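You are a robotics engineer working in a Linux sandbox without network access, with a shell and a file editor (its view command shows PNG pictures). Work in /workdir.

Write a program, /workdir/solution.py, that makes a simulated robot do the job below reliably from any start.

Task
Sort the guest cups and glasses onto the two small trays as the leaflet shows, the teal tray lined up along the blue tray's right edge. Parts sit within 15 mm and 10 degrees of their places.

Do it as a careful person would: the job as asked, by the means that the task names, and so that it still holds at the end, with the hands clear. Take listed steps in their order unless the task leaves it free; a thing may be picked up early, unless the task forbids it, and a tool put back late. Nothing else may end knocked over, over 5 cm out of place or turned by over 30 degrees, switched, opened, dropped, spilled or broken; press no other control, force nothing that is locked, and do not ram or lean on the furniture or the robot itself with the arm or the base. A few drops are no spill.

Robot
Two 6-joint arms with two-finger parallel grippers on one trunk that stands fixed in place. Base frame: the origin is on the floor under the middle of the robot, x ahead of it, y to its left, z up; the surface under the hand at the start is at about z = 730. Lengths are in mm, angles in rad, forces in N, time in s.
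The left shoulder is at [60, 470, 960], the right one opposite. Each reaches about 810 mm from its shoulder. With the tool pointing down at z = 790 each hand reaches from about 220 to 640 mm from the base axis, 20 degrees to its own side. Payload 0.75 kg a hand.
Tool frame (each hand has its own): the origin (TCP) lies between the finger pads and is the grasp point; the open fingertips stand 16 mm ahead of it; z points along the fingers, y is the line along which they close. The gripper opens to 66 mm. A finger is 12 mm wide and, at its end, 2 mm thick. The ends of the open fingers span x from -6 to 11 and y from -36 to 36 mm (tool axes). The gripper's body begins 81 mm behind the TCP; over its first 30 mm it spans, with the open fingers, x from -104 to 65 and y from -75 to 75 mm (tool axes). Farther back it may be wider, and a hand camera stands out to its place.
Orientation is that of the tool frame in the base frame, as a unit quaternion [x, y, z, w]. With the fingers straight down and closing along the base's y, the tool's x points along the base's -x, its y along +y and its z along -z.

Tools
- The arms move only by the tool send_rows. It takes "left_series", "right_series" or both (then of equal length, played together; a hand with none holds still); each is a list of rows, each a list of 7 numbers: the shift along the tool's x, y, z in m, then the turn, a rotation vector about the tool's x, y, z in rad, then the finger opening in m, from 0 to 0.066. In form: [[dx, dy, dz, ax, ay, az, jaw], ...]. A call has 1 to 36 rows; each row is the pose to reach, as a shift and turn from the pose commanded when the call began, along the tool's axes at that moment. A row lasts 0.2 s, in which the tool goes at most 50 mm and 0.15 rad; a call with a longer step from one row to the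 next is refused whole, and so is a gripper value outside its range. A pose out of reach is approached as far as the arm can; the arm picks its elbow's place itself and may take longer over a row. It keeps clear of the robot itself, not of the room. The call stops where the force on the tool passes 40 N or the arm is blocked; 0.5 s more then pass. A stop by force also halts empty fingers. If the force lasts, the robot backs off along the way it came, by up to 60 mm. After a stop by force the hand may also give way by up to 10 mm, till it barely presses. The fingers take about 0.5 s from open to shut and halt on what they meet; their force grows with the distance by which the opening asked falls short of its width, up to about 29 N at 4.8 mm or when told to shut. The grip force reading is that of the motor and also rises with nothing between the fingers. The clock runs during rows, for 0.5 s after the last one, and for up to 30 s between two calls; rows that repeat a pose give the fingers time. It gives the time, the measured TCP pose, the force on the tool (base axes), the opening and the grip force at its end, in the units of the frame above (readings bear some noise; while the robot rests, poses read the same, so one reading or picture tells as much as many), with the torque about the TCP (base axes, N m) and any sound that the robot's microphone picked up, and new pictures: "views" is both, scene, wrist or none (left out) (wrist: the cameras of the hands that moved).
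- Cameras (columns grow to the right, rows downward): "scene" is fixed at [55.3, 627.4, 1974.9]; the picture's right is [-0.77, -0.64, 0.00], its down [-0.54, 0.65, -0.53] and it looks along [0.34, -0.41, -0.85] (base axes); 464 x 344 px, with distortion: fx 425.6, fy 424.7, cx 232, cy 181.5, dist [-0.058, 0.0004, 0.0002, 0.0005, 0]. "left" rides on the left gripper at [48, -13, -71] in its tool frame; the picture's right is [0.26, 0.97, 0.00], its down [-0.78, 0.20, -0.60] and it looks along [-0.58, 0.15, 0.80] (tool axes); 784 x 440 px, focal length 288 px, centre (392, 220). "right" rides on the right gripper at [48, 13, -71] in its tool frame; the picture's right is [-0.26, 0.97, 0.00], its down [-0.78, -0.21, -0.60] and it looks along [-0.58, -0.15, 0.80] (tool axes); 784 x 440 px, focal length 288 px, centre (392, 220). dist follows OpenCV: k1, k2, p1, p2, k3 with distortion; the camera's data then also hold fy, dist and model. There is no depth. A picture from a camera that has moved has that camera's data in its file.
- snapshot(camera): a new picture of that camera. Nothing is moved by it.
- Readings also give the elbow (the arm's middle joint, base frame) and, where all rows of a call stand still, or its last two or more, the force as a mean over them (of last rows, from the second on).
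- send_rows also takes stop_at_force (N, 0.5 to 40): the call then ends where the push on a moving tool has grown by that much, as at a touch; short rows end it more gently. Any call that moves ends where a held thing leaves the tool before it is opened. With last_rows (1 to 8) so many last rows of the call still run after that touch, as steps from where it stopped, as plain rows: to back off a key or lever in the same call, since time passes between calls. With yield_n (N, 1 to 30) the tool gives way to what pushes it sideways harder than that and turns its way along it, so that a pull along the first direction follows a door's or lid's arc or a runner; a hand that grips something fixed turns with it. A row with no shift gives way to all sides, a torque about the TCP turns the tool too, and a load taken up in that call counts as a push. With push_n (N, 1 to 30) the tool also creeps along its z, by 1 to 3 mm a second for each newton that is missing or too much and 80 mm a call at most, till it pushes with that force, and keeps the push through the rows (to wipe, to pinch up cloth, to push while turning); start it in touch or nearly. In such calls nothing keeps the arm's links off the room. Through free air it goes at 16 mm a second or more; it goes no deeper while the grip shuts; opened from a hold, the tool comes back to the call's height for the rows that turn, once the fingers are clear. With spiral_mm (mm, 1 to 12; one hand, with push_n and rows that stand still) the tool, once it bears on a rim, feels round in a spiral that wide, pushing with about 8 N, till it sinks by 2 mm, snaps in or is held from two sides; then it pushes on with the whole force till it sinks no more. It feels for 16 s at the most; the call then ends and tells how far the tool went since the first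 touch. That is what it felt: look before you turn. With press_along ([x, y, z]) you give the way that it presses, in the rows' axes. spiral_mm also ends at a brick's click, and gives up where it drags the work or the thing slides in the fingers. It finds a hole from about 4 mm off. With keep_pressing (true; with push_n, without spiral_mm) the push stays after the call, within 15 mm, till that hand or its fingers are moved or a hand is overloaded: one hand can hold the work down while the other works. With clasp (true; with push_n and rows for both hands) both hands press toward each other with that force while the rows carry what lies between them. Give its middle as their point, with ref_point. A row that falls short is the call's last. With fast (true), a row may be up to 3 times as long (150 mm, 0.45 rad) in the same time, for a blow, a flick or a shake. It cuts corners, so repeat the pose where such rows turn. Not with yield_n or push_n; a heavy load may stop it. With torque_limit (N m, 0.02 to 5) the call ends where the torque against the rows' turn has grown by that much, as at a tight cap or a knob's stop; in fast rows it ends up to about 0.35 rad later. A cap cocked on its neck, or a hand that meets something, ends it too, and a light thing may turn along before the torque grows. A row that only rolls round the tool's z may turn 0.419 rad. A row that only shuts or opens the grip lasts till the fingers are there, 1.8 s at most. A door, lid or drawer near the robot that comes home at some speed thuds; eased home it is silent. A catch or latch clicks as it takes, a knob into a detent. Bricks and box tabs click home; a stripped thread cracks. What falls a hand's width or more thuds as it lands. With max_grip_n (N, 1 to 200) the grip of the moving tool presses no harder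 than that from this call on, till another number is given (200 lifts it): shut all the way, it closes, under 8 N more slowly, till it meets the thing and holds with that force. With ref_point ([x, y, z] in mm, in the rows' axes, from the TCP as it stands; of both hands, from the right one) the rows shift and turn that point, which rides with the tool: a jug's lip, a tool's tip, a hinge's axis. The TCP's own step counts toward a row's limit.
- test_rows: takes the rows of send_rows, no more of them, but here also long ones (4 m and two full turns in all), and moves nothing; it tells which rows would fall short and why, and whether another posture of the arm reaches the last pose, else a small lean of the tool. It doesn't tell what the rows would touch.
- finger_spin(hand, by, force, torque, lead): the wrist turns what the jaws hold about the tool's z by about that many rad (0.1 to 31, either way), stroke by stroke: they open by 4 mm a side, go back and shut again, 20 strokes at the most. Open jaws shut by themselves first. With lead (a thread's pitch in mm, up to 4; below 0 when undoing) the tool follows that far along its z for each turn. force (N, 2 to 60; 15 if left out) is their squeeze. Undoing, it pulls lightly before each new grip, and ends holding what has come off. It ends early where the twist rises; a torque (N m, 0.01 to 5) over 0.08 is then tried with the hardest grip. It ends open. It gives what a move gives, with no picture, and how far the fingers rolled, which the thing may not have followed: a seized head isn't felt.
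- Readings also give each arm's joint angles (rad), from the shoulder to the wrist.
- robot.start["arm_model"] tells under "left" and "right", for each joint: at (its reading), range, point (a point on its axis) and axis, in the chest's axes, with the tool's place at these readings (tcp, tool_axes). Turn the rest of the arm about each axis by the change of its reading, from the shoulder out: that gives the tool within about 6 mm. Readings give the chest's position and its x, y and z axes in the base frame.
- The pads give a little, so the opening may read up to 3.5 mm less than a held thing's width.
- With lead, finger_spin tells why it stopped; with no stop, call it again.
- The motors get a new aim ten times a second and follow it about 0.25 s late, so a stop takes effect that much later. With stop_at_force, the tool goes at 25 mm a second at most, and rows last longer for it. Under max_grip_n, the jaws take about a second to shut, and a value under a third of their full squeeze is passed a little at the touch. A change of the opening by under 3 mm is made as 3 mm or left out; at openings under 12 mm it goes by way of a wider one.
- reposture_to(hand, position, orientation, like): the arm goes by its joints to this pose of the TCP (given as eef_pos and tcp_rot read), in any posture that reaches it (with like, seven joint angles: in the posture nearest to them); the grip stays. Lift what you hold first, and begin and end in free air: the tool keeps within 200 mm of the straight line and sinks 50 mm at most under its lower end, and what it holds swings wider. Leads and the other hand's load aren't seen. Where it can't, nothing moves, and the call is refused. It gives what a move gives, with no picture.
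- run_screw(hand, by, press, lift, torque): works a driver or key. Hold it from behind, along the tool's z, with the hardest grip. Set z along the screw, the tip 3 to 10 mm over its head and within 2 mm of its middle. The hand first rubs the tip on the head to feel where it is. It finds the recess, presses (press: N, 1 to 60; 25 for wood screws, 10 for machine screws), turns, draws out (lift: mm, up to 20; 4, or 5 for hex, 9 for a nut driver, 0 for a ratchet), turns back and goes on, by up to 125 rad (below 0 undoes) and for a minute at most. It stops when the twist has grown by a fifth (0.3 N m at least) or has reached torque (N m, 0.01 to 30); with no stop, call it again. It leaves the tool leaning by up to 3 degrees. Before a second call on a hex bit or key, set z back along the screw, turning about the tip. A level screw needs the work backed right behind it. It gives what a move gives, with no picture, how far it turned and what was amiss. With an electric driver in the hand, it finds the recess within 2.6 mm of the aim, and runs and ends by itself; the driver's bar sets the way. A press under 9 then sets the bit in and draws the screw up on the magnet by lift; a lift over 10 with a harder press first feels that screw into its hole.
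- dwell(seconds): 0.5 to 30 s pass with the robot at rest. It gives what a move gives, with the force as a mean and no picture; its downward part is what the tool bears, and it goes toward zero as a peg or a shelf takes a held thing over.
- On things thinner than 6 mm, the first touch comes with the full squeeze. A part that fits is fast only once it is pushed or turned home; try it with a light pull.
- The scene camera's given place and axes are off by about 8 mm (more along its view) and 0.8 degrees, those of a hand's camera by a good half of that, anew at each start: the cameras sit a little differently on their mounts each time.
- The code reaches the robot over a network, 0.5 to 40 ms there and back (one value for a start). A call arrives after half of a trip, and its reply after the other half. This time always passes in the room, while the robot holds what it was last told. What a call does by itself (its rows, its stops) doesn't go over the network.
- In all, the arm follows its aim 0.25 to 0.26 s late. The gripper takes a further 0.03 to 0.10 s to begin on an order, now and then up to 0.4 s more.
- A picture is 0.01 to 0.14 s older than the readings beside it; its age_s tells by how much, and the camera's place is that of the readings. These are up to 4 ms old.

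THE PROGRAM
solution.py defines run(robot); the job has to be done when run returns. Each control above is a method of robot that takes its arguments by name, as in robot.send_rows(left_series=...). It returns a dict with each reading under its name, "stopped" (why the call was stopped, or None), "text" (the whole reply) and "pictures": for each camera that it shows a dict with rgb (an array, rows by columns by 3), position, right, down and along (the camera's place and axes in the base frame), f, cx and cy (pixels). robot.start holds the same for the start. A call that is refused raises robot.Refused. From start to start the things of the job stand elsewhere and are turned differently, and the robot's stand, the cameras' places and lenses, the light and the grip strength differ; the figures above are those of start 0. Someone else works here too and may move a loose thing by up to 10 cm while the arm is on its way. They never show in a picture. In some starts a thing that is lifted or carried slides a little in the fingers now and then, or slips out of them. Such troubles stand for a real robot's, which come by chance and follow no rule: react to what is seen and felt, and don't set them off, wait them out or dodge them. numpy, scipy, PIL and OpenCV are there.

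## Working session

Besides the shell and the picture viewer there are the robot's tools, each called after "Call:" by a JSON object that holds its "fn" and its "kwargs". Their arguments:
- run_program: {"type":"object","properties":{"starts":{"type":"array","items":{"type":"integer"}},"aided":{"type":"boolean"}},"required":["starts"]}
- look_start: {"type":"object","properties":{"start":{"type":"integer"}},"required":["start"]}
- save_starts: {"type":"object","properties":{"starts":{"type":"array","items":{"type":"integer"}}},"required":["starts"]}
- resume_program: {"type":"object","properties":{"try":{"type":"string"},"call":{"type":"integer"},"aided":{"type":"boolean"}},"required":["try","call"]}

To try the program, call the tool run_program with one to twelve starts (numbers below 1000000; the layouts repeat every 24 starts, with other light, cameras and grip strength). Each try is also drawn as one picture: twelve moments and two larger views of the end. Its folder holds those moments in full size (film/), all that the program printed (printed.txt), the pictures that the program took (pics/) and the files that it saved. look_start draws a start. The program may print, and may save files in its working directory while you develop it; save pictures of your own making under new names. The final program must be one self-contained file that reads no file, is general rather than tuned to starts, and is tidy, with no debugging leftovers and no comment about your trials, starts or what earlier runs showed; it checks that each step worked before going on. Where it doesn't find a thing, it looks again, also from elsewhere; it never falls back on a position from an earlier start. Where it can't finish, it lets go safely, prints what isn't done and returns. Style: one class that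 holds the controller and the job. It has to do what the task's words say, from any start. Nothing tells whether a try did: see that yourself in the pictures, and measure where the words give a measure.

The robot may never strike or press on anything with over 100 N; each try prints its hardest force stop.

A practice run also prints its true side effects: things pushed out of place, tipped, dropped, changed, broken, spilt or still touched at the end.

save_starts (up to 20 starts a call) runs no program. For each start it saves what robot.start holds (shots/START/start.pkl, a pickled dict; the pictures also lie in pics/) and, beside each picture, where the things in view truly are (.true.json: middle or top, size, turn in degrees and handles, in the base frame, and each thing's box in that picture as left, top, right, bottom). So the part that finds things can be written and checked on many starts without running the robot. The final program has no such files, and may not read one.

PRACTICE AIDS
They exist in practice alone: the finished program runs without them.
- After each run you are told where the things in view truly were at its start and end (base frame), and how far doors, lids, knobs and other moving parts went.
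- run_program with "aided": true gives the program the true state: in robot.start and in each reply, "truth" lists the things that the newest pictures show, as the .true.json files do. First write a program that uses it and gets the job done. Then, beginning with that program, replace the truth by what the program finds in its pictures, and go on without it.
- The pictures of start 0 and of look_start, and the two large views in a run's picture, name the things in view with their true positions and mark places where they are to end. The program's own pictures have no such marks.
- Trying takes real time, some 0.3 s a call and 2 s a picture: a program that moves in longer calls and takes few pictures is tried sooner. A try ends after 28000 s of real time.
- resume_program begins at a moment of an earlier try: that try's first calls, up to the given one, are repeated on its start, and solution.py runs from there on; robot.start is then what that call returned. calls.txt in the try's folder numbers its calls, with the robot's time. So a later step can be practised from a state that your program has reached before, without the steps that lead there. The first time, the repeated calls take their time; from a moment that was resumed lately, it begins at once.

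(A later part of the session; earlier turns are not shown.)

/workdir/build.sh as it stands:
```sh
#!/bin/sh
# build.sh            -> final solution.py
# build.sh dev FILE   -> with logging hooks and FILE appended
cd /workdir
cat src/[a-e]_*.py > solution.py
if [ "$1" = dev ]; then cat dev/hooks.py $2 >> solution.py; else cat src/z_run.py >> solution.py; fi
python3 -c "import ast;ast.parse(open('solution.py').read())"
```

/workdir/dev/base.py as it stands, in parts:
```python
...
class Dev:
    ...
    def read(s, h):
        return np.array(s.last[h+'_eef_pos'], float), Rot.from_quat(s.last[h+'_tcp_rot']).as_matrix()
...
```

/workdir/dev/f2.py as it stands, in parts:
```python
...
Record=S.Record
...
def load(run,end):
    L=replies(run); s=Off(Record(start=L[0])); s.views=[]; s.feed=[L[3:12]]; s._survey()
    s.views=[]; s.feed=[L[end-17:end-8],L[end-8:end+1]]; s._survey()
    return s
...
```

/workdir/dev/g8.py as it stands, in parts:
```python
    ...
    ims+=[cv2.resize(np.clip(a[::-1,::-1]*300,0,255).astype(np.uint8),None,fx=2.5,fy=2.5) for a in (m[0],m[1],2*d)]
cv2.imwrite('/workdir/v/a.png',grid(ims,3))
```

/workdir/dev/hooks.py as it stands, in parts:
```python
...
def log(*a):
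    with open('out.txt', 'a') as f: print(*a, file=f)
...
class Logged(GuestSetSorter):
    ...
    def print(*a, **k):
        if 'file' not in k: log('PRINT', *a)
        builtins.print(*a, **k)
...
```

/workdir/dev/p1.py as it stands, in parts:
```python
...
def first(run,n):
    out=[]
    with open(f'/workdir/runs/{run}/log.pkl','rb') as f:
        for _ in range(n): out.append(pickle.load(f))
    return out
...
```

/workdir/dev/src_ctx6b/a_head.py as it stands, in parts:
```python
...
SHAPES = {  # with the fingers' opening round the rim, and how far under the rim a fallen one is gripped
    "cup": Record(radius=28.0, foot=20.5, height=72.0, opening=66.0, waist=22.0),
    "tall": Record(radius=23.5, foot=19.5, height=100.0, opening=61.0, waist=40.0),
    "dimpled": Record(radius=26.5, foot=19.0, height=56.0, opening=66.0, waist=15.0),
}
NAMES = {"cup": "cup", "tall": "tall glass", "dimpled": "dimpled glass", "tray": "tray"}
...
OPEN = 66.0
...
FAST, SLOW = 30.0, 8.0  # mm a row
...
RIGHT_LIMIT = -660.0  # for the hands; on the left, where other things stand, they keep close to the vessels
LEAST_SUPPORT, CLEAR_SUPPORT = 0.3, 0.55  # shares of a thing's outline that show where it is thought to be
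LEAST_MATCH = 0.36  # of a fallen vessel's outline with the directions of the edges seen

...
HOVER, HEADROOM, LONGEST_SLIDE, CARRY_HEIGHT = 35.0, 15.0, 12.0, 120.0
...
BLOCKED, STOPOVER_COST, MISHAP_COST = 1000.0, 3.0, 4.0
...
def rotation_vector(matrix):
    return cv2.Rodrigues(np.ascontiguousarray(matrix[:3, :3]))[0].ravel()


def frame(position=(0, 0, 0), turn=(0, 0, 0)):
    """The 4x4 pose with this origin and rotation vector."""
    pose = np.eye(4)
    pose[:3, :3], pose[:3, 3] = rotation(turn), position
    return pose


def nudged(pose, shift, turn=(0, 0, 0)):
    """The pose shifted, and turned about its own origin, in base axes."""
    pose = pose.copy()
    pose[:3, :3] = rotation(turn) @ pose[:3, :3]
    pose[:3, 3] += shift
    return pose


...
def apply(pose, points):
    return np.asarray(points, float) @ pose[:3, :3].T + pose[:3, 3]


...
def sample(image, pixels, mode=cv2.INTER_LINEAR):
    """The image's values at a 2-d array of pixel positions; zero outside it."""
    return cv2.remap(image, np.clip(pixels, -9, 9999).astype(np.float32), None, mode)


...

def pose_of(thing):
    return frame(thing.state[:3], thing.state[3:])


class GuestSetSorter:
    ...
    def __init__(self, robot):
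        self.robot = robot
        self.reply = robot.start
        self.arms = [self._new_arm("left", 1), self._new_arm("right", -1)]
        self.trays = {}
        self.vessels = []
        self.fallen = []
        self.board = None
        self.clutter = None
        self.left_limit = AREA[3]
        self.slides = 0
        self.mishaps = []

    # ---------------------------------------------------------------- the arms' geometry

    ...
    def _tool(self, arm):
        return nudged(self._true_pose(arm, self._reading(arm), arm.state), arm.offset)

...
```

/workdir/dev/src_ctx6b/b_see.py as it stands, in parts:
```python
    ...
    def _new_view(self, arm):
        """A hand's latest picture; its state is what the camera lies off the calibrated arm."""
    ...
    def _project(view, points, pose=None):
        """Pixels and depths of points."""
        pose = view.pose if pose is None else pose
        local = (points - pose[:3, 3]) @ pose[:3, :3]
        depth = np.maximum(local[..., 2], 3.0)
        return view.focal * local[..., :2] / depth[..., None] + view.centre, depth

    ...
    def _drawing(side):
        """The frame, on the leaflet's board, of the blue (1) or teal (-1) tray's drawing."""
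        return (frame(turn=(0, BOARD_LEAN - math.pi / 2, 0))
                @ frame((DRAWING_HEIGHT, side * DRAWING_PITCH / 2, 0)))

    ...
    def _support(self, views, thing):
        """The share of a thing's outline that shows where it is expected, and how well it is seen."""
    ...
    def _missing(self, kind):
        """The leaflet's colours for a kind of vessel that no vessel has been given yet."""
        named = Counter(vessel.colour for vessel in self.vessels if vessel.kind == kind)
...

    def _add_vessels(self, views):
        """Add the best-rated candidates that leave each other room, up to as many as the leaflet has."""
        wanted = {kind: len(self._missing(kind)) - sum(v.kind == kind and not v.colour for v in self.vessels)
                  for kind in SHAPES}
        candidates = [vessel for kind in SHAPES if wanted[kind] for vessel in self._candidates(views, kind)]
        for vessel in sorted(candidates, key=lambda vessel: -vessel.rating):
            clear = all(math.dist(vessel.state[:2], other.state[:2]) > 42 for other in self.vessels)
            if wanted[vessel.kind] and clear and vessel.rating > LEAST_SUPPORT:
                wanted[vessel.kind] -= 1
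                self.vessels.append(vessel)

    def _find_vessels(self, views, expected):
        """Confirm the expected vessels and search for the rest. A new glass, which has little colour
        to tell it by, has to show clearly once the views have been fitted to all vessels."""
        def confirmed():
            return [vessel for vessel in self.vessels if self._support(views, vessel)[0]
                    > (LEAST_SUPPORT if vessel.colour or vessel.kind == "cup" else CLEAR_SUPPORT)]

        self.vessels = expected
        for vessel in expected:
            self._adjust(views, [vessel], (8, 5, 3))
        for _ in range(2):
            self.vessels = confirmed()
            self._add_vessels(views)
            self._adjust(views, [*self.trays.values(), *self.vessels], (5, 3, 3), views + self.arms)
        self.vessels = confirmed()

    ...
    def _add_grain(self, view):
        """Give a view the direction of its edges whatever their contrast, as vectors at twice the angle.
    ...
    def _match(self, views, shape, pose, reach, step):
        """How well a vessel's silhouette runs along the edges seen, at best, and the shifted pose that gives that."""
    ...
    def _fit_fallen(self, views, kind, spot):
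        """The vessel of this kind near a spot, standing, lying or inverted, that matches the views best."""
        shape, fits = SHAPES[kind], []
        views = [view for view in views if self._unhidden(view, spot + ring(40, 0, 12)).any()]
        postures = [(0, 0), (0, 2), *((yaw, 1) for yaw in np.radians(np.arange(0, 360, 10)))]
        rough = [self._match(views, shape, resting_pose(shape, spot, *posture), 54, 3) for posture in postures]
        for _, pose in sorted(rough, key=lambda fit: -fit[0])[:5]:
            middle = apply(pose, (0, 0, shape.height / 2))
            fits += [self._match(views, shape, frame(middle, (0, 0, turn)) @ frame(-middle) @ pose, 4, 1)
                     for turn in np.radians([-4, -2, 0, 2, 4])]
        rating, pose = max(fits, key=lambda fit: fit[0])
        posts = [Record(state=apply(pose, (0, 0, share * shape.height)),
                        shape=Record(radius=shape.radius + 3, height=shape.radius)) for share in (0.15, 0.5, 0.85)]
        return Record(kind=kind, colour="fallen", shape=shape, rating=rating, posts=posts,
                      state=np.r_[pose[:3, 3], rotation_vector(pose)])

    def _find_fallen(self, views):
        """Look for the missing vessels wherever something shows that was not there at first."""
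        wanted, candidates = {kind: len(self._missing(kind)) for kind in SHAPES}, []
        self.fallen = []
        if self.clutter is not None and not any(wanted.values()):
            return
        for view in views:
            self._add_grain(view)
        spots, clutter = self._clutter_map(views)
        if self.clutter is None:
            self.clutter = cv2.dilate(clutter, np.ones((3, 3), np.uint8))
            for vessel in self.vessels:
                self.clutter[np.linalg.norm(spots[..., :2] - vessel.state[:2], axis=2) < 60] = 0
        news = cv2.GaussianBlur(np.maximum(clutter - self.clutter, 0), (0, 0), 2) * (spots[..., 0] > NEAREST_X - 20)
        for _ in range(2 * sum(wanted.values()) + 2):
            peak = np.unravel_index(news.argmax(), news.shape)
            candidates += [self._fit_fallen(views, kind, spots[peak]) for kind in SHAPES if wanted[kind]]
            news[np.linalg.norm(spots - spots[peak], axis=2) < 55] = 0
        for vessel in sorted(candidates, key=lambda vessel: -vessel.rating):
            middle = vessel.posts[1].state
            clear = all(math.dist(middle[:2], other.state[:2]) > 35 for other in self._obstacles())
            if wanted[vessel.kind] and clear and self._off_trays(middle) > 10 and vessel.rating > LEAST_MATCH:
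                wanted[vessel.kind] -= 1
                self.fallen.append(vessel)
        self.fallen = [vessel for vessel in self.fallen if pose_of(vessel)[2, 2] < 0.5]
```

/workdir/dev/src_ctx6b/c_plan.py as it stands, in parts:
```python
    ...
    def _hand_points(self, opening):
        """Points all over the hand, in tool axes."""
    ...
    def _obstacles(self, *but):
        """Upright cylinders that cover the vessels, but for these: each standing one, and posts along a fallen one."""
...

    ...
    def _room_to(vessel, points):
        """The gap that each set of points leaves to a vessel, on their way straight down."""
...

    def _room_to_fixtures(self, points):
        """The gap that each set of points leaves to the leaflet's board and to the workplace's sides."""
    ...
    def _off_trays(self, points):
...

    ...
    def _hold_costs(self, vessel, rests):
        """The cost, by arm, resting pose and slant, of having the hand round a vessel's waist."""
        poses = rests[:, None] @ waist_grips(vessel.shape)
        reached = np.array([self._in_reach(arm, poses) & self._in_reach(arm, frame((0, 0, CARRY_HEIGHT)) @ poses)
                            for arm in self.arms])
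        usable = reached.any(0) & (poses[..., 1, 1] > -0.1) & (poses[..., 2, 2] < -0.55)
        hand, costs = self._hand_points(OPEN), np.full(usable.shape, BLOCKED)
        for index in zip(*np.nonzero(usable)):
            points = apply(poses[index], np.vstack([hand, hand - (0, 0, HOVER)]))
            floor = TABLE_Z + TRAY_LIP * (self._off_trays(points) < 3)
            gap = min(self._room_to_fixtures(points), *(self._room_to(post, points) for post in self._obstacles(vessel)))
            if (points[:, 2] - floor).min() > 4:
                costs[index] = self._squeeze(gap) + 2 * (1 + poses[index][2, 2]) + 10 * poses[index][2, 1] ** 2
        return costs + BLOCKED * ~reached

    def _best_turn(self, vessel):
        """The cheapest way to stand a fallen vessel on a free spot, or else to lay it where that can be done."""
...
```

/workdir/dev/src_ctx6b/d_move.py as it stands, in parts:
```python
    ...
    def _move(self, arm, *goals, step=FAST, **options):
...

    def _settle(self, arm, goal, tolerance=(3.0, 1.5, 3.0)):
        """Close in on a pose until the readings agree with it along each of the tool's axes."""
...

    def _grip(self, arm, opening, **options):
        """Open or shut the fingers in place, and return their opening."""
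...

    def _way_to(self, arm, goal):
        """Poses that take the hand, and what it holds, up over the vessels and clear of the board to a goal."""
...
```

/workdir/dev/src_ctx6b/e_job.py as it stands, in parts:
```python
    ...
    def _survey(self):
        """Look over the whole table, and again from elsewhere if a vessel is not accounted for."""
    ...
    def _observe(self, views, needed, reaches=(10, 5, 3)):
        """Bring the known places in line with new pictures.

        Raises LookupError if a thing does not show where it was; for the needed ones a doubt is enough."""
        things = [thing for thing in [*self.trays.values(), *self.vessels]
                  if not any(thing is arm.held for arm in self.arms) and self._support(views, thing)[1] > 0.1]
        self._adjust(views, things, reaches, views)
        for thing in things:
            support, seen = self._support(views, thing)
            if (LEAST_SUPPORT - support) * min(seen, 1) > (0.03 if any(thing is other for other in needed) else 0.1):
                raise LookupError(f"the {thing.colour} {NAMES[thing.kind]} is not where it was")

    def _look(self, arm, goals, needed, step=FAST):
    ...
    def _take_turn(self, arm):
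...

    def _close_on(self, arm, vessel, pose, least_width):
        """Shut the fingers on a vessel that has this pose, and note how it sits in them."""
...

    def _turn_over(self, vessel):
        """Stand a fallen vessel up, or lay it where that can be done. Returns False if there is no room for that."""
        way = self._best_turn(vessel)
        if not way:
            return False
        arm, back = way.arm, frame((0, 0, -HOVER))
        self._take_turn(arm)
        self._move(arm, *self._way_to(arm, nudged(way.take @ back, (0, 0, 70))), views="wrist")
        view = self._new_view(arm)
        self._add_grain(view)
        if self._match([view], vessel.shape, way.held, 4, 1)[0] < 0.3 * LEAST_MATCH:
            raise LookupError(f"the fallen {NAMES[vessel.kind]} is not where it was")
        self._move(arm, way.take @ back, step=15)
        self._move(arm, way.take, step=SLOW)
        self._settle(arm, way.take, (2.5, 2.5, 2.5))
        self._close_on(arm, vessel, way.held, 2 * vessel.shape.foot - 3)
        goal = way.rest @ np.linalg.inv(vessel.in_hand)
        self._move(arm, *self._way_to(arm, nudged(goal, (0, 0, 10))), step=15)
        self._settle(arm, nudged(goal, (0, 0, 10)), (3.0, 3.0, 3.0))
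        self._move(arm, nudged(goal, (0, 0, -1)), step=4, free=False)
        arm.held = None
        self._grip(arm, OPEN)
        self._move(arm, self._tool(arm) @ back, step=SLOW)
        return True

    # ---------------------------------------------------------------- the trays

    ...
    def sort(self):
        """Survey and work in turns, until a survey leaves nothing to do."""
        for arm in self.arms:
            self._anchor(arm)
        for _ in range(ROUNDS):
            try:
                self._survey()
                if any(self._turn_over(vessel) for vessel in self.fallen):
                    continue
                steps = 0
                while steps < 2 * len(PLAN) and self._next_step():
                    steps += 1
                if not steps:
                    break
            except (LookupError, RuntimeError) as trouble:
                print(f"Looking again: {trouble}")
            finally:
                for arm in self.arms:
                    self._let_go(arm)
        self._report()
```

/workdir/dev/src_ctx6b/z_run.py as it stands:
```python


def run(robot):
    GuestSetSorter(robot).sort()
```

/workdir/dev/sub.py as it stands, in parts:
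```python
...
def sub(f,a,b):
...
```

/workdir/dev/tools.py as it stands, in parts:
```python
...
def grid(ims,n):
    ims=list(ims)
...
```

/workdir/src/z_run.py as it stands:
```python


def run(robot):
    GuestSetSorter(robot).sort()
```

```bash
cd /workdir; cat dev/sub.py
cat > dev/p2.py <<'E'
from sub import *
sub(A,'''LEAST_SUPPORT, CLEAR_SUPPORT = 0.3, 0.55  # shares of a thing's outline that show where it is thought to be
LEAST_MATCH = 0.36 ''','''LEAST_SUPPORT = 0.3  # the share of a thing's outline that has to show where it is thought to be
FIRST_SUPPORT = {"cup": 0.3, "tall": 0.74, "dimpled": 0.55}  # the same for a vessel that is not known yet
LEAST_MATCH = 0.34 ''')
sub(A,'''        self.mishaps = []
''','''        self.mishaps = []
        self.doubts = []
''')
sub(A,'''def pose_of(thing):''','''def fallen(kind, pose):
    """A vessel in any pose, with three upright posts that cover it."""
    shape = SHAPES[kind]
    posts = [Record(state=apply(pose, (0, 0, share * shape.height)),
                    shape=Record(radius=shape.radius + 3, height=shape.radius)) for share in (0.15, 0.5, 0.85)]
    return Record(kind=kind, colour="fallen", shape=shape, posts=posts, middle=posts[1].state,
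                  state=np.r_[pose[:3, 3], rotation_vector(pose)])


def pose_of(thing):''')
sub(B,'''    def _find_vessels(self, views, expected):
        """Confirm the expected vessels and search for the rest. A new glass, which has little colour
        to tell it by, has to show clearly once the views have been fitted to all vessels."""
        def confirmed():
            return [vessel for vessel in self.vessels if self._support(views, vessel)[0]
                    > (LEAST_SUPPORT if vessel.colour or vessel.kind == "cup" else CLEAR_SUPPORT)]
''','''    def _doubted(self, spot):
        """Whether the hand has more than once come to this spot for a vessel in vain."""
        return sum(math.dist(spot[:2], other[:2]) < 15 for other in self.doubts) > 1

    def _find_vessels(self, views, expected):
        """Confirm the expected vessels and search for the rest. A new glass, which has little colour
        to tell it by, has to show clearly once the views have been fitted to all vessels."""
        def confirmed():
            return [vessel for vessel in self.vessels if not self._doubted(vessel.state) and
                    self._support(views, vessel)[0] > (LEAST_SUPPORT if vessel.colour else FIRST_SUPPORT[vessel.kind])]
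''')
sub(B,'''            if wanted[vessel.kind] and clear and vessel.rating > LEAST_SUPPORT:
''','''            if wanted[vessel.kind] and clear and vessel.rating > LEAST_SUPPORT and not self._doubted(vessel.state):
''')
sub(B,'''        posts = [Record(state=apply(pose, (0, 0, share * shape.height)),
                        shape=Record(radius=shape.radius + 3, height=shape.radius)) for share in (0.15, 0.5, 0.85)]
        return Record(kind=kind, colour="fallen", shape=shape, rating=rating, posts=posts,
                      state=np.r_[pose[:3, 3], rotation_vector(pose)])
''','''        return Record(rating=rating, **vars(fallen(kind, pose)))
''')
sub(B,'''        """Look for the missing vessels wherever something shows that was not there at first."""
        wanted, candidates = {kind: len(self._missing(kind)) for kind in SHAPES}, []
        self.fallen = []
''','''        """Look for the missing vessels where they last lay, and wherever something new has turned up."""
        wanted, candidates = {kind: len(self._missing(kind)) for kind in SHAPES}, []
        known, self.fallen = self.fallen, []
''')
sub(B,'''        for _ in range(2 * sum(wanted.values()) + 2):
''','''        for vessel in known:
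            news += np.linalg.norm(spots[..., :2] - vessel.middle[:2], axis=2) < 6
        for _ in range(2 * sum(wanted.values()) + 2):
''')
sub(B,'''            middle = vessel.posts[1].state
            clear = all(math.dist(middle[:2], other.state[:2]) > 35 for other in self._obstacles())
            if wanted[vessel.kind] and clear and self._off_trays(middle) > 10 and vessel.rating > LEAST_MATCH:
                wanted[vessel.kind] -= 1
''','''            clear = all(math.dist(vessel.middle[:2], other.state[:2]) > 35 for other in self._obstacles())
            if wanted[vessel.kind] and clear and self._off_trays(vessel.middle) > 10 and vessel.rating > LEAST_MATCH:
                wanted[vessel.kind] -= not self._doubted(vessel.middle)
''')
sub(E,'''                raise LookupError(f"the {thing.colour} {NAMES[thing.kind]} is not where it was")
''','''                self.doubts += [thing.state] * (thing.kind in SHAPES)
                raise LookupError(f"the {thing.colour} {NAMES[thing.kind]} is not where it was")
''')
s=open(E).read(); i=s.index('    def _turn_over(self'); j=s.index('    # ---------------------------------------------------------------- the trays')
s=s[:i]+'''    def _turn_over(self, vessel, way):
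        """Take a fallen vessel by its waist and set it down in a new pose."""
        arm, back = way.arm, frame((0, 0, -HOVER))
        self._move(arm, *self._way_to(arm, nudged(way.take @ back, (0, 0, 70))), views="wrist")
        view = self._new_view(arm)
        self._add_grain(view)
        if self._match([view], vessel.shape, way.held, 4, 1)[0] < 0.3 * LEAST_MATCH:
            raise LookupError(f"the fallen {NAMES[vessel.kind]} is not where it was")
        self._move(arm, way.take @ back, step=15)
        self._move(arm, way.take, step=SLOW)
        self._settle(arm, way.take, (2.5, 2.5, 2.5))
        self._close_on(arm, vessel, way.held, 2 * vessel.shape.foot - 3)
        goal = way.rest @ np.linalg.inv(vessel.in_hand)
        self._move(arm, *self._way_to(arm, nudged(goal, (0, 0, 10))), step=15)
        self._settle(arm, nudged(goal, (0, 0, 10)), (3.0, 3.0, 3.0))
        self._move(arm, nudged(goal, (0, 0, -1)), step=4, free=False)
        arm.held = None
        self._grip(arm, OPEN)
        vars(vessel).update(vars(fallen(vessel.kind, way.rest)))
        self._move(arm, self._tool(arm) @ back, step=SLOW)

    def _recover(self, vessel):
        """Stand a fallen vessel up, or lay it where that can be done. Returns False if there is no way to."""
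        way = None if self._doubted(vessel.middle) else self._best_turn(vessel)
        if not way:
            return False
        self._take_turn(way.arm)
        try:
            self._turn_over(vessel, way)
        except (LookupError, RuntimeError):
            self.doubts.append(vessel.middle)
            raise
        return True

'''+s[j:]
open(E,'w').write(s)
sub(E,'any(self._turn_over(vessel) for vessel in self.fallen)','any(self._recover(vessel) for vessel in self.fallen)')
E
cd dev && python3 p2.py; cd ..; awk 'length>119 {print FILENAME": "FNR": "length}' src/*.py
```

```text
A,B,C,D,E=['/workdir/src/'+x for x in ('a_head.py','b_see.py','c_plan.py','d_move.py','e_job.py')]
def sub(f,a,b):
    s=open(f).read(); assert s.count(a)==1,(f,s.count(a),a); open(f,'w').write(s.replace(a,b))
def block(f,a,b,new):
    s=open(f).read(); i=s.index(a); j=s.index(b,i+1) if b else len(s); open(f,'w').write(s[:i]+new+s[j:])
src/c_plan.py: 154: 121
```

```bash
cd /workdir/dev; python3 - <<'E'
from sub import *
sub(E,'''                self.doubts += [thing.state] * (thing.kind in SHAPES)
''','''                if thing.kind in SHAPES:
                    self.doubts.append(thing.state)
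''')
sub(C,'''            gap = min(self._room_to_fixtures(points), *(self._room_to(post, points) for post in self._obstacles(vessel)))
''','''            gap = min(self._room_to_fixtures(points), *(self._room_to(other, points) for other in others))
''')
sub(C,'''        hand, costs = self._hand_points(OPEN), np.full(usable.shape, BLOCKED)
''','''        hand, others, costs = self._hand_points(OPEN), self._obstacles(vessel), np.full(usable.shape, BLOCKED)
''')
E
cd ..; ./build.sh dev; awk 'length>119 {print FILENAME": "FNR": "length}' src/*.py
cd dev; export OMP_NUM_THREADS=1; cat > p3.py <<'E'
from f2 import *
import glob
def first(run,n):
    out=[]
    with open(f'/workdir/runs/{run}/log.pkl','rb') as f:
        for _ in range(n): out.append(pickle.load(f))
    return out
class Q(Off):
    def _find_fallen(s,views): pass
    def _find_board(s,views): return None
    def _adjust(s,views,things,*a):
        if things[0] is not None: super()._adjust(views,things,*a)
for d in sorted(glob.glob('/workdir/runs/01[5678]_*')):
    run=d.split('/')[-1]
    try:
        L=first(run,12); s=Q(Record(start=L[0])); s.views=[]; s.feed=[L[3:12]]; s._survey()
        print(run,len(s.vessels),*('%s %.2f'%(k,min(s._support(s.views,v)[0] for v in s.vessels if v.kind==k)) for k in S.SHAPES),flush=True)
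    except Exception as e: print(run,'EXC',repr(e)[:80],len(s.vessels),flush=True)
E
timeout 570 python3 p3.py > p3.txt; awk '{print $1,$2,$4,$6,$8}' p3.txt | sort -k4 -n | head -12; wc -l p3.txt; grep EXC p3.txt
```

```text
015_start114 16 0.64 0.81 0.87
016_start129 16 0.65 0.81 0.82
016_start72 16 0.71 0.83 0.85
018_start162 16 0.57 0.83 0.85
016_start135 16 0.71 0.85 0.80
017_start144 16 0.66 0.85 0.87
017_start147 16 0.57 0.85 0.78
017_start151 16 0.50 0.85 0.79
015_start72 16 0.66 0.86 0.85
015_start88 16 0.67 0.86 0.82
015_start89 16 0.62 0.86 0.84
016_start121 16 0.74 0.86 0.78
48 p3.txt
```

```bash
cd /workdir; ./build.sh dev dev/y3.py; cp -r src dev/src_ctx7a
```

```text
(no output)
```

Call:
{"fn": "run_program", "kwargs": {"starts": [185,189,190,191,192,193], "aided": true}}

```text
start 185: the program ran to its end; ended at 936 s after 316 calls; force stops 0; side effects: none; picture: runs/023_start185/film.png
truly, at the start (base frame, mm): small tray middle [524.0, 123.0, 739.0], turned -91.0 degrees; small tray middle [472.0, -164.0, 739.0], turned -91.0 degrees; guest cup middle [509.0, 297.0, 766.0], turned -43.0 degrees; guest cup middle [438.0, 472.0, 766.0], turned 91.0 degrees; guest cup middle [609.0, -363.0, 766.0], turned 37.0 degrees; guest cup middle [670.0, 408.0, 766.0], turned -89.0 degrees; guest cup middle [695.0, 323.0, 766.0], turned 55.0 degrees; guest cup middle [285.0, -437.0, 766.0], turned 165.0 degrees; tall guest glass middle [594.0, 411.0, 780.0], turned 106.0 degrees; tall guest glass middle [508.0, -352.0, 780.0], turned 131.0 degrees; tall guest glass middle [593.0, -448.0, 780.0], turned -159.0 degrees; dimpled guest glass middle [327.0, -349.0, 758.0], turned 165.0 degrees; dimpled guest glass middle [514.0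, 447.0, 758.0], turned 9.0 degrees; dimpled guest glass middle [771.0, -421.0, 758.0], turned 84.0 degrees; dimpled guest glass middle [691.0, -226.0, 758.0], turned -176.0 degrees; dimpled guest glass middle [595.0, 320.0, 758.0], turned 50.0 degrees
truly, at the end (base frame, mm): small tray middle [524.0, 123.0, 739.0], turned -91.0 degrees; small tray middle [521.0, -117.0, 739.0], turned -91.0 degrees; guest cup middle [606.0, 193.0, 770.0], turned -73.0 degrees; guest cup middle [607.0, 121.0, 770.0], turned 32.0 degrees; guest cup middle [526.0, 196.0, 770.0], turned 117.0 degrees; guest cup middle [661.0, 507.0, 754.0], turned 90.0 degrees; guest cup middle [447.0, 197.0, 770.0], turned 25.0 degrees; guest cup middle [446.0, 124.0, 770.0], turned 155.0 degrees; tall guest glass middle [603.0, 48.0, 784.0], turned 96.0 degrees; tall guest glass middle [523.0, 48.0, 784.0], turned -143.0 degrees; tall guest glass middle [441.0, 51.0, 784.0], turned -109.0 degrees; dimpled guest glass middle [479.0, -191.0, 762.0], turned 174.0 degrees; dimpled guest glass middle [480.0, -43.0, 762.0], turned -81.0 degrees; dimpled guest glass middle [607.0, -119.0, 762.0], turned 95.0 degrees; dimpled guest glass middle [521.0, -118.0, 762.0], turned -176.0 degrees; dimpled guest glass middle [438.0, -116.0, 762.0], turned 40.0 degrees
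Not done: no blue cup stands at (0, 0) on the blue tray.

start 189: the program ran to its end; ended at 1028 s after 342 calls; force stops 0; side effects: none; picture: runs/023_start189/film.png
truly, at the start (base frame, mm): small tray middle [505.0, 145.0, 739.0], turned -88.0 degrees; small tray middle [478.0, -145.0, 739.0], turned -95.0 degrees; guest cup middle [496.0, 323.0, 766.0], turned -47.0 degrees; guest cup middle [330.0, 371.0, 766.0], turned 110.0 degrees; guest cup middle [596.0, -346.0, 766.0], turned 13.0 degrees; guest cup middle [789.0, 367.0, 766.0], turned -88.0 degrees; guest cup middle [677.0, 358.0, 766.0], turned 57.0 degrees; guest cup middle [394.0, -360.0, 766.0], turned 111.0 degrees; tall guest glass middle [609.0, 441.0, 780.0], turned 95.0 degrees; tall guest glass middle [508.0, -352.0, 780.0], turned 131.0 degrees; tall guest glass middle [592.0, -448.0, 780.0], turned -170.0 degrees; dimpled guest glass middle [294.0, -349.0, 758.0], turned 141.0 degrees; dimpled guest glass middle [535.0, 417.0, 758.0], turned 13.0 degrees; dimpled guest glass middle [785.0, -318.0, 758.0], turned 106.0 degrees; dimpled guest glass middle [683.0, -265.0, 758.0], turned 163.0 degrees; dimpled guest glass middle [595.0, 320.0, 758.0], turned 50.0 degrees
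truly, at the end (base frame, mm): small tray middle [505.0, 145.0, 739.0], turned -89.0 degrees; small tray middle [512.0, -96.0, 739.0], turned -89.0 degrees; guest cup middle [585.0, 218.0, 770.0], turned -77.0 degrees; guest cup middle [586.0, 147.0, 770.0], turned 150.0 degrees; guest cup middle [504.0, 217.0, 770.0], turned 103.0 degrees; guest cup middle [505.0, 142.0, 770.0], turned -38.0 degrees; guest cup middle [424.0, 217.0, 770.0], turned 27.0 degrees; guest cup middle [425.0, 143.0, 770.0], turned -149.0 degrees; tall guest glass middle [652.0, 502.0, 782.0], turned 107.0 degrees; tall guest glass middle [509.0, 68.0, 784.0], turned -148.0 degrees; tall guest glass middle [429.0, 70.0, 784.0], turned -110.0 degrees; dimpled guest glass middle [472.0, -171.0, 762.0], turned 151.0 degrees; dimpled guest glass middle [469.0, -24.0, 762.0], turned -27.0 degrees; dimpled guest glass middle [428.0, -97.0, 762.0], turned 86.0 degrees; dimpled guest glass middle [513.0, -93.0, 762.0], turned -167.0 degrees; dimpled guest glass middle [595.0, -94.0, 762.0], turned -140.0 degrees
Not done: no clear tall glass stands at (80, -74) on the blue tray.

start 190: the program ran to its end; ended at 809 s after 282 calls; force stops 0; side effects: none; picture: runs/023_start190/film.png
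truly, at the start (base frame, mm): small tray middle [488.0, 134.0, 739.0], turned -90.0 degrees; small tray middle [433.0, -147.0, 739.0], turned -103.0 degrees; guest cup middle [519.0, 325.0, 766.0], turned -85.0 degrees; guest cup middle [405.0, 406.0, 766.0], turned 73.0 degrees; guest cup middle [596.0, -347.0, 766.0], turned 27.0 degrees; guest cup middle [753.0, 427.0, 766.0], turned -72.0 degrees; guest cup middle [706.0, 327.0, 766.0], turned 31.0 degrees; guest cup middle [402.0, -435.0, 766.0], turned 164.0 degrees; tall guest glass middle [604.0, 451.0, 780.0], turned 81.0 degrees; tall guest glass middle [507.0, -352.0, 780.0], turned 131.0 degrees; tall guest glass middle [598.0, -436.0, 780.0], turned -155.0 degrees; dimpled guest glass middle [417.0, -336.0, 758.0], turned -179.0 degrees; dimpled guest glass middle [518.0, 422.0, 758.0], turned 31.0 degrees; dimpled guest glass middle [782.0, -380.0, 758.0], turned 52.0 degrees; dimpled guest glass middle [697.0, -299.0, 758.0], turned -174.0 degrees; dimpled guest glass middle [595.0, 320.0, 758.0], turned 50.0 degrees
truly, at the end (base frame, mm): small tray middle [488.0, 134.0, 739.0], turned -90.0 degrees; small tray middle [489.0, -107.0, 739.0], turned -90.0 degrees; guest cup middle [567.0, 207.0, 770.0], turned -116.0 degrees; guest cup middle [568.0, 135.0, 770.0], turned 53.0 degrees; guest cup middle [489.0, 207.0, 770.0], turned 87.0 degrees; guest cup middle [488.0, 133.0, 770.0], turned -132.0 degrees; guest cup middle [406.0, 208.0, 770.0], turned 41.0 degrees; guest cup middle [409.0, 132.0, 770.0], turned 164.0 degrees; tall guest glass middle [567.0, 503.0, 752.0], turned 120.0 degrees; tall guest glass middle [413.0, 57.0, 784.0], turned -179.0 degrees; tall guest glass middle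 [487.0, 62.0, 784.0], turned -145.0 degrees; dimpled guest glass middle [449.0, -181.0, 762.0], turned -159.0 degrees; dimpled guest glass middle [449.0, -35.0, 762.0], turned -18.0 degrees; dimpled guest glass middle [573.0, -109.0, 762.0], turned 112.0 degrees; dimpled guest glass middle [490.0, -107.0, 762.0], turned -143.0 degrees; dimpled guest glass middle [407.0, -108.0, 762.0], turned 10.0 degrees
Not done: no clear tall glass stands at (80, -74) on the blue tray.

start 191: the program ran to its end; ended at 887 s after 324 calls; force stops 0; side effects: none; picture: runs/023_start191/film.png
truly, at the start (base frame, mm): small tray middle [497.0, 141.0, 739.0], turned -90.0 degrees; small tray middle [606.0, -154.0, 739.0], turned -95.0 degrees; guest cup middle [494.0, 323.0, 766.0], turned -46.0 degrees; guest cup middle [390.0, 388.0, 766.0], turned 88.0 degrees; guest cup middle [562.0, -345.0, 766.0], turned 46.0 degrees; guest cup middle [679.0, 419.0, 766.0], turned -90.0 degrees; guest cup middle [692.0, 267.0, 766.0], turned 27.0 degrees; guest cup middle [310.0, -393.0, 766.0], turned 131.0 degrees; tall guest glass middle [605.0, 442.0, 780.0], turned 93.0 degrees; tall guest glass middle [391.0, -268.0, 780.0], turned 136.0 degrees; tall guest glass middle [593.0, -435.0, 780.0], turned -160.0 degrees; dimpled guest glass middle [439.0, -347.0, 758.0], turned 175.0 degrees; dimpled guest glass middle [527.0, 415.0, 758.0], turned 44.0 degrees; dimpled guest glass middle [783.0, -440.0, 758.0], turned 96.0 degrees; dimpled guest glass middle [736.0, -328.0, 758.0], turned -176.0 degrees; dimpled guest glass middle [595.0, 320.0, 758.0], turned 50.0 degrees
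truly, at the end (base frame, mm): small tray middle [497.0, 141.0, 739.0], turned -90.0 degrees; small tray middle [496.0, -101.0, 739.0], turned -91.0 degrees; guest cup middle [577.0, 215.0, 770.0], turned -76.0 degrees; guest cup middle [579.0, 140.0, 770.0], turned 38.0 degrees; guest cup middle [499.0, 214.0, 770.0], turned 106.0 degrees; guest cup middle [497.0, 140.0, 770.0], turned -130.0 degrees; guest cup middle [419.0, 213.0, 770.0], turned 47.0 degrees; guest cup middle [417.0, 140.0, 770.0], turned -130.0 degrees; tall guest glass middle [576.0, 65.0, 784.0], turned 43.0 degrees; tall guest glass middle [419.0, 68.0, 784.0], turned 127.0 degrees; tall guest glass middle [500.0, 69.0, 784.0], turned -81.0 degrees; dimpled guest glass middle [454.0, -174.0, 762.0], turned 126.0 degrees; dimpled guest glass middle [458.0, -26.0, 762.0], turned 4.0 degrees; dimpled guest glass middle [581.0, -105.0, 762.0], turned 165.0 degrees; dimpled guest glass middle [495.0, -101.0, 762.0], turned -176.0 degrees; dimpled guest glass middle [414.0, -102.0, 762.0], turned 0.0 degrees
Done: all stands as the leaflet shows.

start 192: the program ran to its end; ended at 1210 s after 404 calls; force stops 0; side effects: none; picture: runs/023_start192/film.png
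truly, at the start (base frame, mm): small tray middle [502.0, 128.0, 739.0], turned -92.0 degrees; small tray middle [506.0, -150.0, 739.0], turned -95.0 degrees; guest cup middle [505.0, 311.0, 766.0], turned -49.0 degrees; guest cup middle [333.0, 415.0, 766.0], turned 113.0 degrees; guest cup middle [603.0, -342.0, 766.0], turned 49.0 degrees; guest cup middle [686.0, 445.0, 766.0], turned -58.0 degrees; guest cup middle [694.0, 325.0, 766.0], turned 62.0 degrees; guest cup middle [413.0, -364.0, 766.0], turned 118.0 degrees; tall guest glass middle [598.0, 412.0, 780.0], turned 106.0 degrees; tall guest glass middle [507.0, -329.0, 780.0], turned 131.0 degrees; tall guest glass middle [591.0, -452.0, 780.0], turned -156.0 degrees; dimpled guest glass middle [308.0, -363.0, 758.0], turned 157.0 degrees; dimpled guest glass middle [508.0, 432.0, 758.0], turned 5.0 degrees; dimpled guest glass middle [777.0, -333.0, 758.0], turned 86.0 degrees; dimpled guest glass middle [691.0, -318.0, 758.0], turned 168.0 degrees; dimpled guest glass middle [595.0, 320.0, 758.0], turned 50.0 degrees
truly, at the end (base frame, mm): small tray middle [502.0, 128.0, 739.0], turned -92.0 degrees; small tray middle [495.0, -113.0, 739.0], turned -93.0 degrees; guest cup middle [586.0, 198.0, 770.0], turned -78.0 degrees; guest cup middle [584.0, 126.0, 770.0], turned 54.0 degrees; guest cup middle [505.0, 200.0, 770.0], turned 10.0 degrees; guest cup middle [503.0, 127.0, 770.0], turned -99.0 degrees; guest cup middle [426.0, 204.0, 770.0], turned 2.0 degrees; guest cup middle [422.0, 129.0, 770.0], turned 108.0 degrees; tall guest glass middle [581.0, 52.0, 784.0], turned 85.0 degrees; tall guest glass middle [422.0, 58.0, 784.0], turned 161.0 degrees; tall guest glass middle [503.0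, 52.0, 784.0], turned -77.0 degrees; dimpled guest glass middle [451.0, -186.0, 762.0], turned 177.0 degrees; dimpled guest glass middle [457.0, -39.0, 762.0], turned -105.0 degrees; dimpled guest glass middle [579.0, -118.0, 762.0], turned 156.0 degrees; dimpled guest glass middle [494.0, -114.0, 762.0], turned -162.0 degrees; dimpled guest glass middle [412.0, -111.0, 762.0], turned 10.0 degrees
Looking again: the black cup is not where it was
Done: all stands as the leaflet shows.

start 193: the program ran to its end; ended at 891 s after 322 calls; force stops 0; side effects: none; picture: runs/023_start193/film.png
truly, at the start (base frame, mm): small tray middle [557.0, 134.0, 739.0], turned -85.0 degrees; small tray middle [482.0, -161.0, 739.0], turned -99.0 degrees; guest cup middle [494.0, 326.0, 766.0], turned -67.0 degrees; guest cup middle [380.0, 451.0, 766.0], turned 114.0 degrees; guest cup middle [700.0, -361.0, 766.0], turned 50.0 degrees; guest cup middle [711.0, 421.0, 766.0], turned -110.0 degrees; guest cup middle [679.0, 321.0, 766.0], turned 38.0 degrees; guest cup middle [405.0, -444.0, 766.0], turned 147.0 degrees; tall guest glass middle [605.0, 458.0, 780.0], turned 107.0 degrees; tall guest glass middle [505.0, -348.0, 780.0], turned 128.0 degrees; tall guest glass middle [593.0, -453.0, 780.0], turned -156.0 degrees; dimpled guest glass middle [373.0, -352.0, 758.0], turned 179.0 degrees; dimpled guest glass middle [519.0, 446.0, 758.0], turned 13.0 degrees; dimpled guest glass middle [711.0, -459.0, 758.0], turned 85.0 degrees; dimpled guest glass middle [762.0, -240.0, 758.0], turned -173.0 degrees; dimpled guest glass middle [595.0, 320.0, 758.0], turned 50.0 degrees
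truly, at the end (base frame, mm): small tray middle [557.0, 134.0, 739.0], turned -85.0 degrees; small tray middle [578.0, -105.0, 739.0], turned -85.0 degrees; guest cup middle [630.0, 215.0, 770.0], turned -107.0 degrees; guest cup middle [638.0, 139.0, 770.0], turned 34.0 degrees; guest cup middle [552.0, 207.0, 770.0], turned 110.0 degrees; guest cup middle [555.0, 136.0, 770.0], turned -140.0 degrees; guest cup middle [471.0, 201.0, 770.0], turned 17.0 degrees; guest cup middle [477.0, 127.0, 770.0], turned 138.0 degrees; tall guest glass middle [644.0, 67.0, 784.0], turned 38.0 degrees; tall guest glass middle [483.0, 54.0, 784.0], turned 110.0 degrees; tall guest glass middle [563.0, 59.0, 784.0], turned -151.0 degrees; dimpled guest glass middle [613.0, -28.0, 762.0], turned -110.0 degrees; dimpled guest glass middle [531.0, -34.0, 762.0], turned -67.0 degrees; dimpled guest glass middle [664.0, -99.0, 762.0], turned 115.0 degrees; dimpled guest glass middle [579.0, -106.0, 762.0], turned 166.0 degrees; dimpled guest glass middle [494.0, -112.0, 762.0], turned 59.0 degrees
Done: all stands as the leaflet shows.
```

```bash
cd /workdir; for s in 185 189 190 191 192 193; do echo == $s; grep "DROP\|SURVEY\|FALLEN\|TURN\|MATCH\|Looking\|STOP" runs/023_start$s/out.txt | cut -c1-130 | sed 's/\[\[.*//' ; done
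```

```text
== 185
SURVEY #11 16 11s 
DROP cleaT [ 509. -351.]
DROP blueC [669. 410.]
FALLEN cup 659,511 y168 z0 0.79 | tall 460,-486 y275 z0 0.57
SURVEY #53 14 61s 
TURN #53 cup None
TURN #53 tall right p[463, -501, 759] az96 tilt33 roll10 -> p[319, 114, 795] az-60 tilt-55 roll0 up [315. 120.]
MATCH 0.30 [-1.  2.]
FALLEN cup 659,511 y166 z0 0.79
SURVEY #86 15 38s 
TURN #86 cup None
FALLEN cup 657,511 y168 z0 0.79
SURVEY #314 15 33s 
TURN #314 cup None
== 189
SURVEY #11 16 11s 
DROP cleaT [615. 437.]
DROP blueD [600. 316.]
FALLEN dimpled 546,327 y185 z0 0.62
SURVEY #53 14 64s 
TURN #53 dimpled left p[535, 324, 763] az5 tilt-8 roll10 -> p[315, 168, 763] az90 tilt-8 roll-0 lay [315. 180.]
MATCH 0.51 [-1.  0.]
FALLEN dimpled 313,177 y270 z0 0.60
SURVEY #85 14 57s 
TURN #85 dimpled left p[313, 159, 762] az90 tilt37 roll0 -> p[318, 6, 777] az60 tilt-45 roll-0 up [315.   0.]
MATCH 0.50 [0. 1.]
SURVEY #116 15 37s 
FALLEN tall 674,506 y37 z0 0.35
SURVEY #340 15 31s 
TURN #340 tall None
== 190
SURVEY #11 16 12s 
DROP cleaT [607. 451.]
DROP pinkD [ 418. -338.]
FALLEN tall 568,503 y192 z0 0.50
SURVEY #53 15 38s 
TURN #53 tall None
FALLEN tall 566,501 y192 z0 0.53
SURVEY #280 15 31s 
TURN #280 tall None
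== 191
SURVEY #11 16 11s 
DROP cleaT [ 393. -268.]
DROP pinkD [ 441. -347.]
FALLEN dimpled 417,-428 y274 z0 0.62
SURVEY #52 15 36s 
TURN #52 dimpled right p[418, -447, 761] az94 tilt47 roll-0 -> p[358, -84, 778] az-60 tilt-35 roll-0 up [355. -80.]
MATCH 0.46 [1. 0.]
SURVEY #75 16 6s 
SURVEY #322 16 4s 
== 192
SURVEY #11 16 11s 
DROP cleaT [608. 410.]
DROP blacC [ 609. -347.]
FALLEN cup 578,-359 y178 z0 0.72 | tall 529,485 y156 z0 0.60
SURVEY #53 14 63s 
TURN #53 cup None
TURN #53 tall None
FALLEN cup 579,-357 y176 z0 0.88 | tall 529,483 y154 z0 0.58
SURVEY #254 14 67s 
TURN #254 cup right p[561, -354, 763] az-3 tilt29 roll-10 -> p[339, -346, 785] az-60 tilt-55 roll0 up [ 335. -340.]
MATCH 0.62 [1. 0.]
FALLEN tall 528,482 y154 z0 0.60
SURVEY #286 15 36s 
TURN #286 tall left p[523, 483, 759] az-26 tilt-32 roll10 -> p[352, 356, 760] az60 tilt-32 roll0 lay [355. 360.]
MATCH 0.62 [2. 2.]
FALLEN tall 360,359 y240 z0 0.65
SURVEY #317 15 30s 
TURN #317 tall left p[352, 345, 759] az60 tilt43 roll-0 -> p[298, 246, 796] az60 tilt-45 roll0 up [295. 240.]
MATCH 0.49 [0. 1.]
SURVEY #339 16 6s 
PRINT Looking again: the black cup is not where it was
SURVEY #354 16 6s 
SURVEY #402 16 4s 
== 193
SURVEY #11 16 11s 
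DROP cleaT [ 511. -347.]
DROP greyC [497. 327.]
FALLEN tall 509,-311 y92 z0 0.46
SURVEY #53 15 40s 
TURN #53 tall right p[508, -295, 759] az-88 tilt43 roll-0 -> p[315, 194, 796] az-90 tilt-45 roll0 up [315. 200.]
MATCH 0.20 [-1.  2.]
SURVEY #81 16 6s 
SURVEY #320 16 4s 
```

View /workdir/runs/023_start190/film.png

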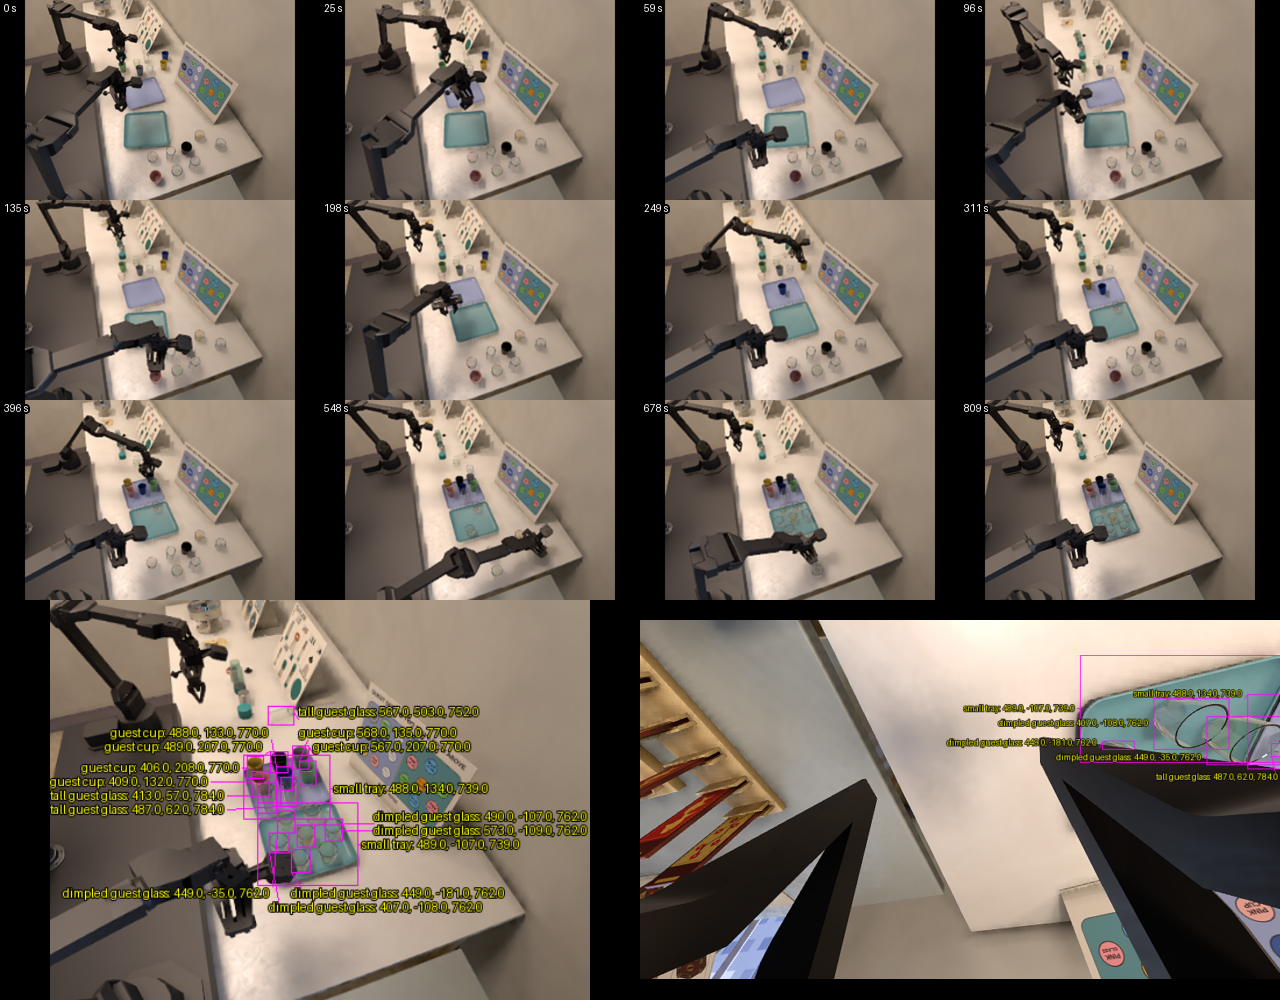

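```bash
cd /workdir/dev; export OMP_NUM_THREADS=1; cat > p4.py <<'E'
from f2 import *
import glob
def first(run,n):
    out=[]
    with open(f'/workdir/runs/{run}/log.pkl','rb') as f:
        for _ in range(n): out.append(pickle.load(f))
    return out
class Q(Off):
    def _find_fallen(s,views): pass
    def _find_vessels(s,views,e): pass
    def _tour(s,st): return super()._tour(st) if s.feed else []
runs={}
for d in sorted(glob.glob('/workdir/runs/01[5678]_*')+glob.glob('/workdir/runs/02[123]_*')): runs[int(d.split('start')[1])%24]=d.split('/')[-1]
print(sorted(runs)); ims=[]
for k in sorted(runs):
    L=first(runs[k],12); s=Q(Record(start=L[0])); s.views=[]; s.feed=[L[3:12]]; s._survey()
    P=S.pose_of(s.board)@s._drawing(0)
    u,v=np.meshgrid(np.arange(120,-120,-1.4),np.arange(205,-205,-1.4),indexing='ij')
    pts=S.apply(P,np.dstack([u,v,0*u])); tot=0; w=1e-9
    for view in s.views:
        px,d=s._project(view,pts); ww=S.sample(view.open,px)*(d>25)*(300/d)**8; tot=tot+ww[...,None]*S.sample(view.rgb,px); w=w+ww
    im=np.ascontiguousarray(np.clip(tot/w[...,None],0,255).astype(np.uint8)[...,::-1]); cv2.putText(im,str(k),(2,12),0,.45,(0,0,255),1); ims.append(im)
cv2.imwrite('/workdir/v/a.png',grid(ims,5))
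E
timeout 570 python3 p4.py
```

```text
[0, 1, 2, 3, 4, 5, 6, 7, 8, 9, 10, 11, 12, 13, 14, 15, 16, 17, 18, 19, 20, 21, 22, 23]
```

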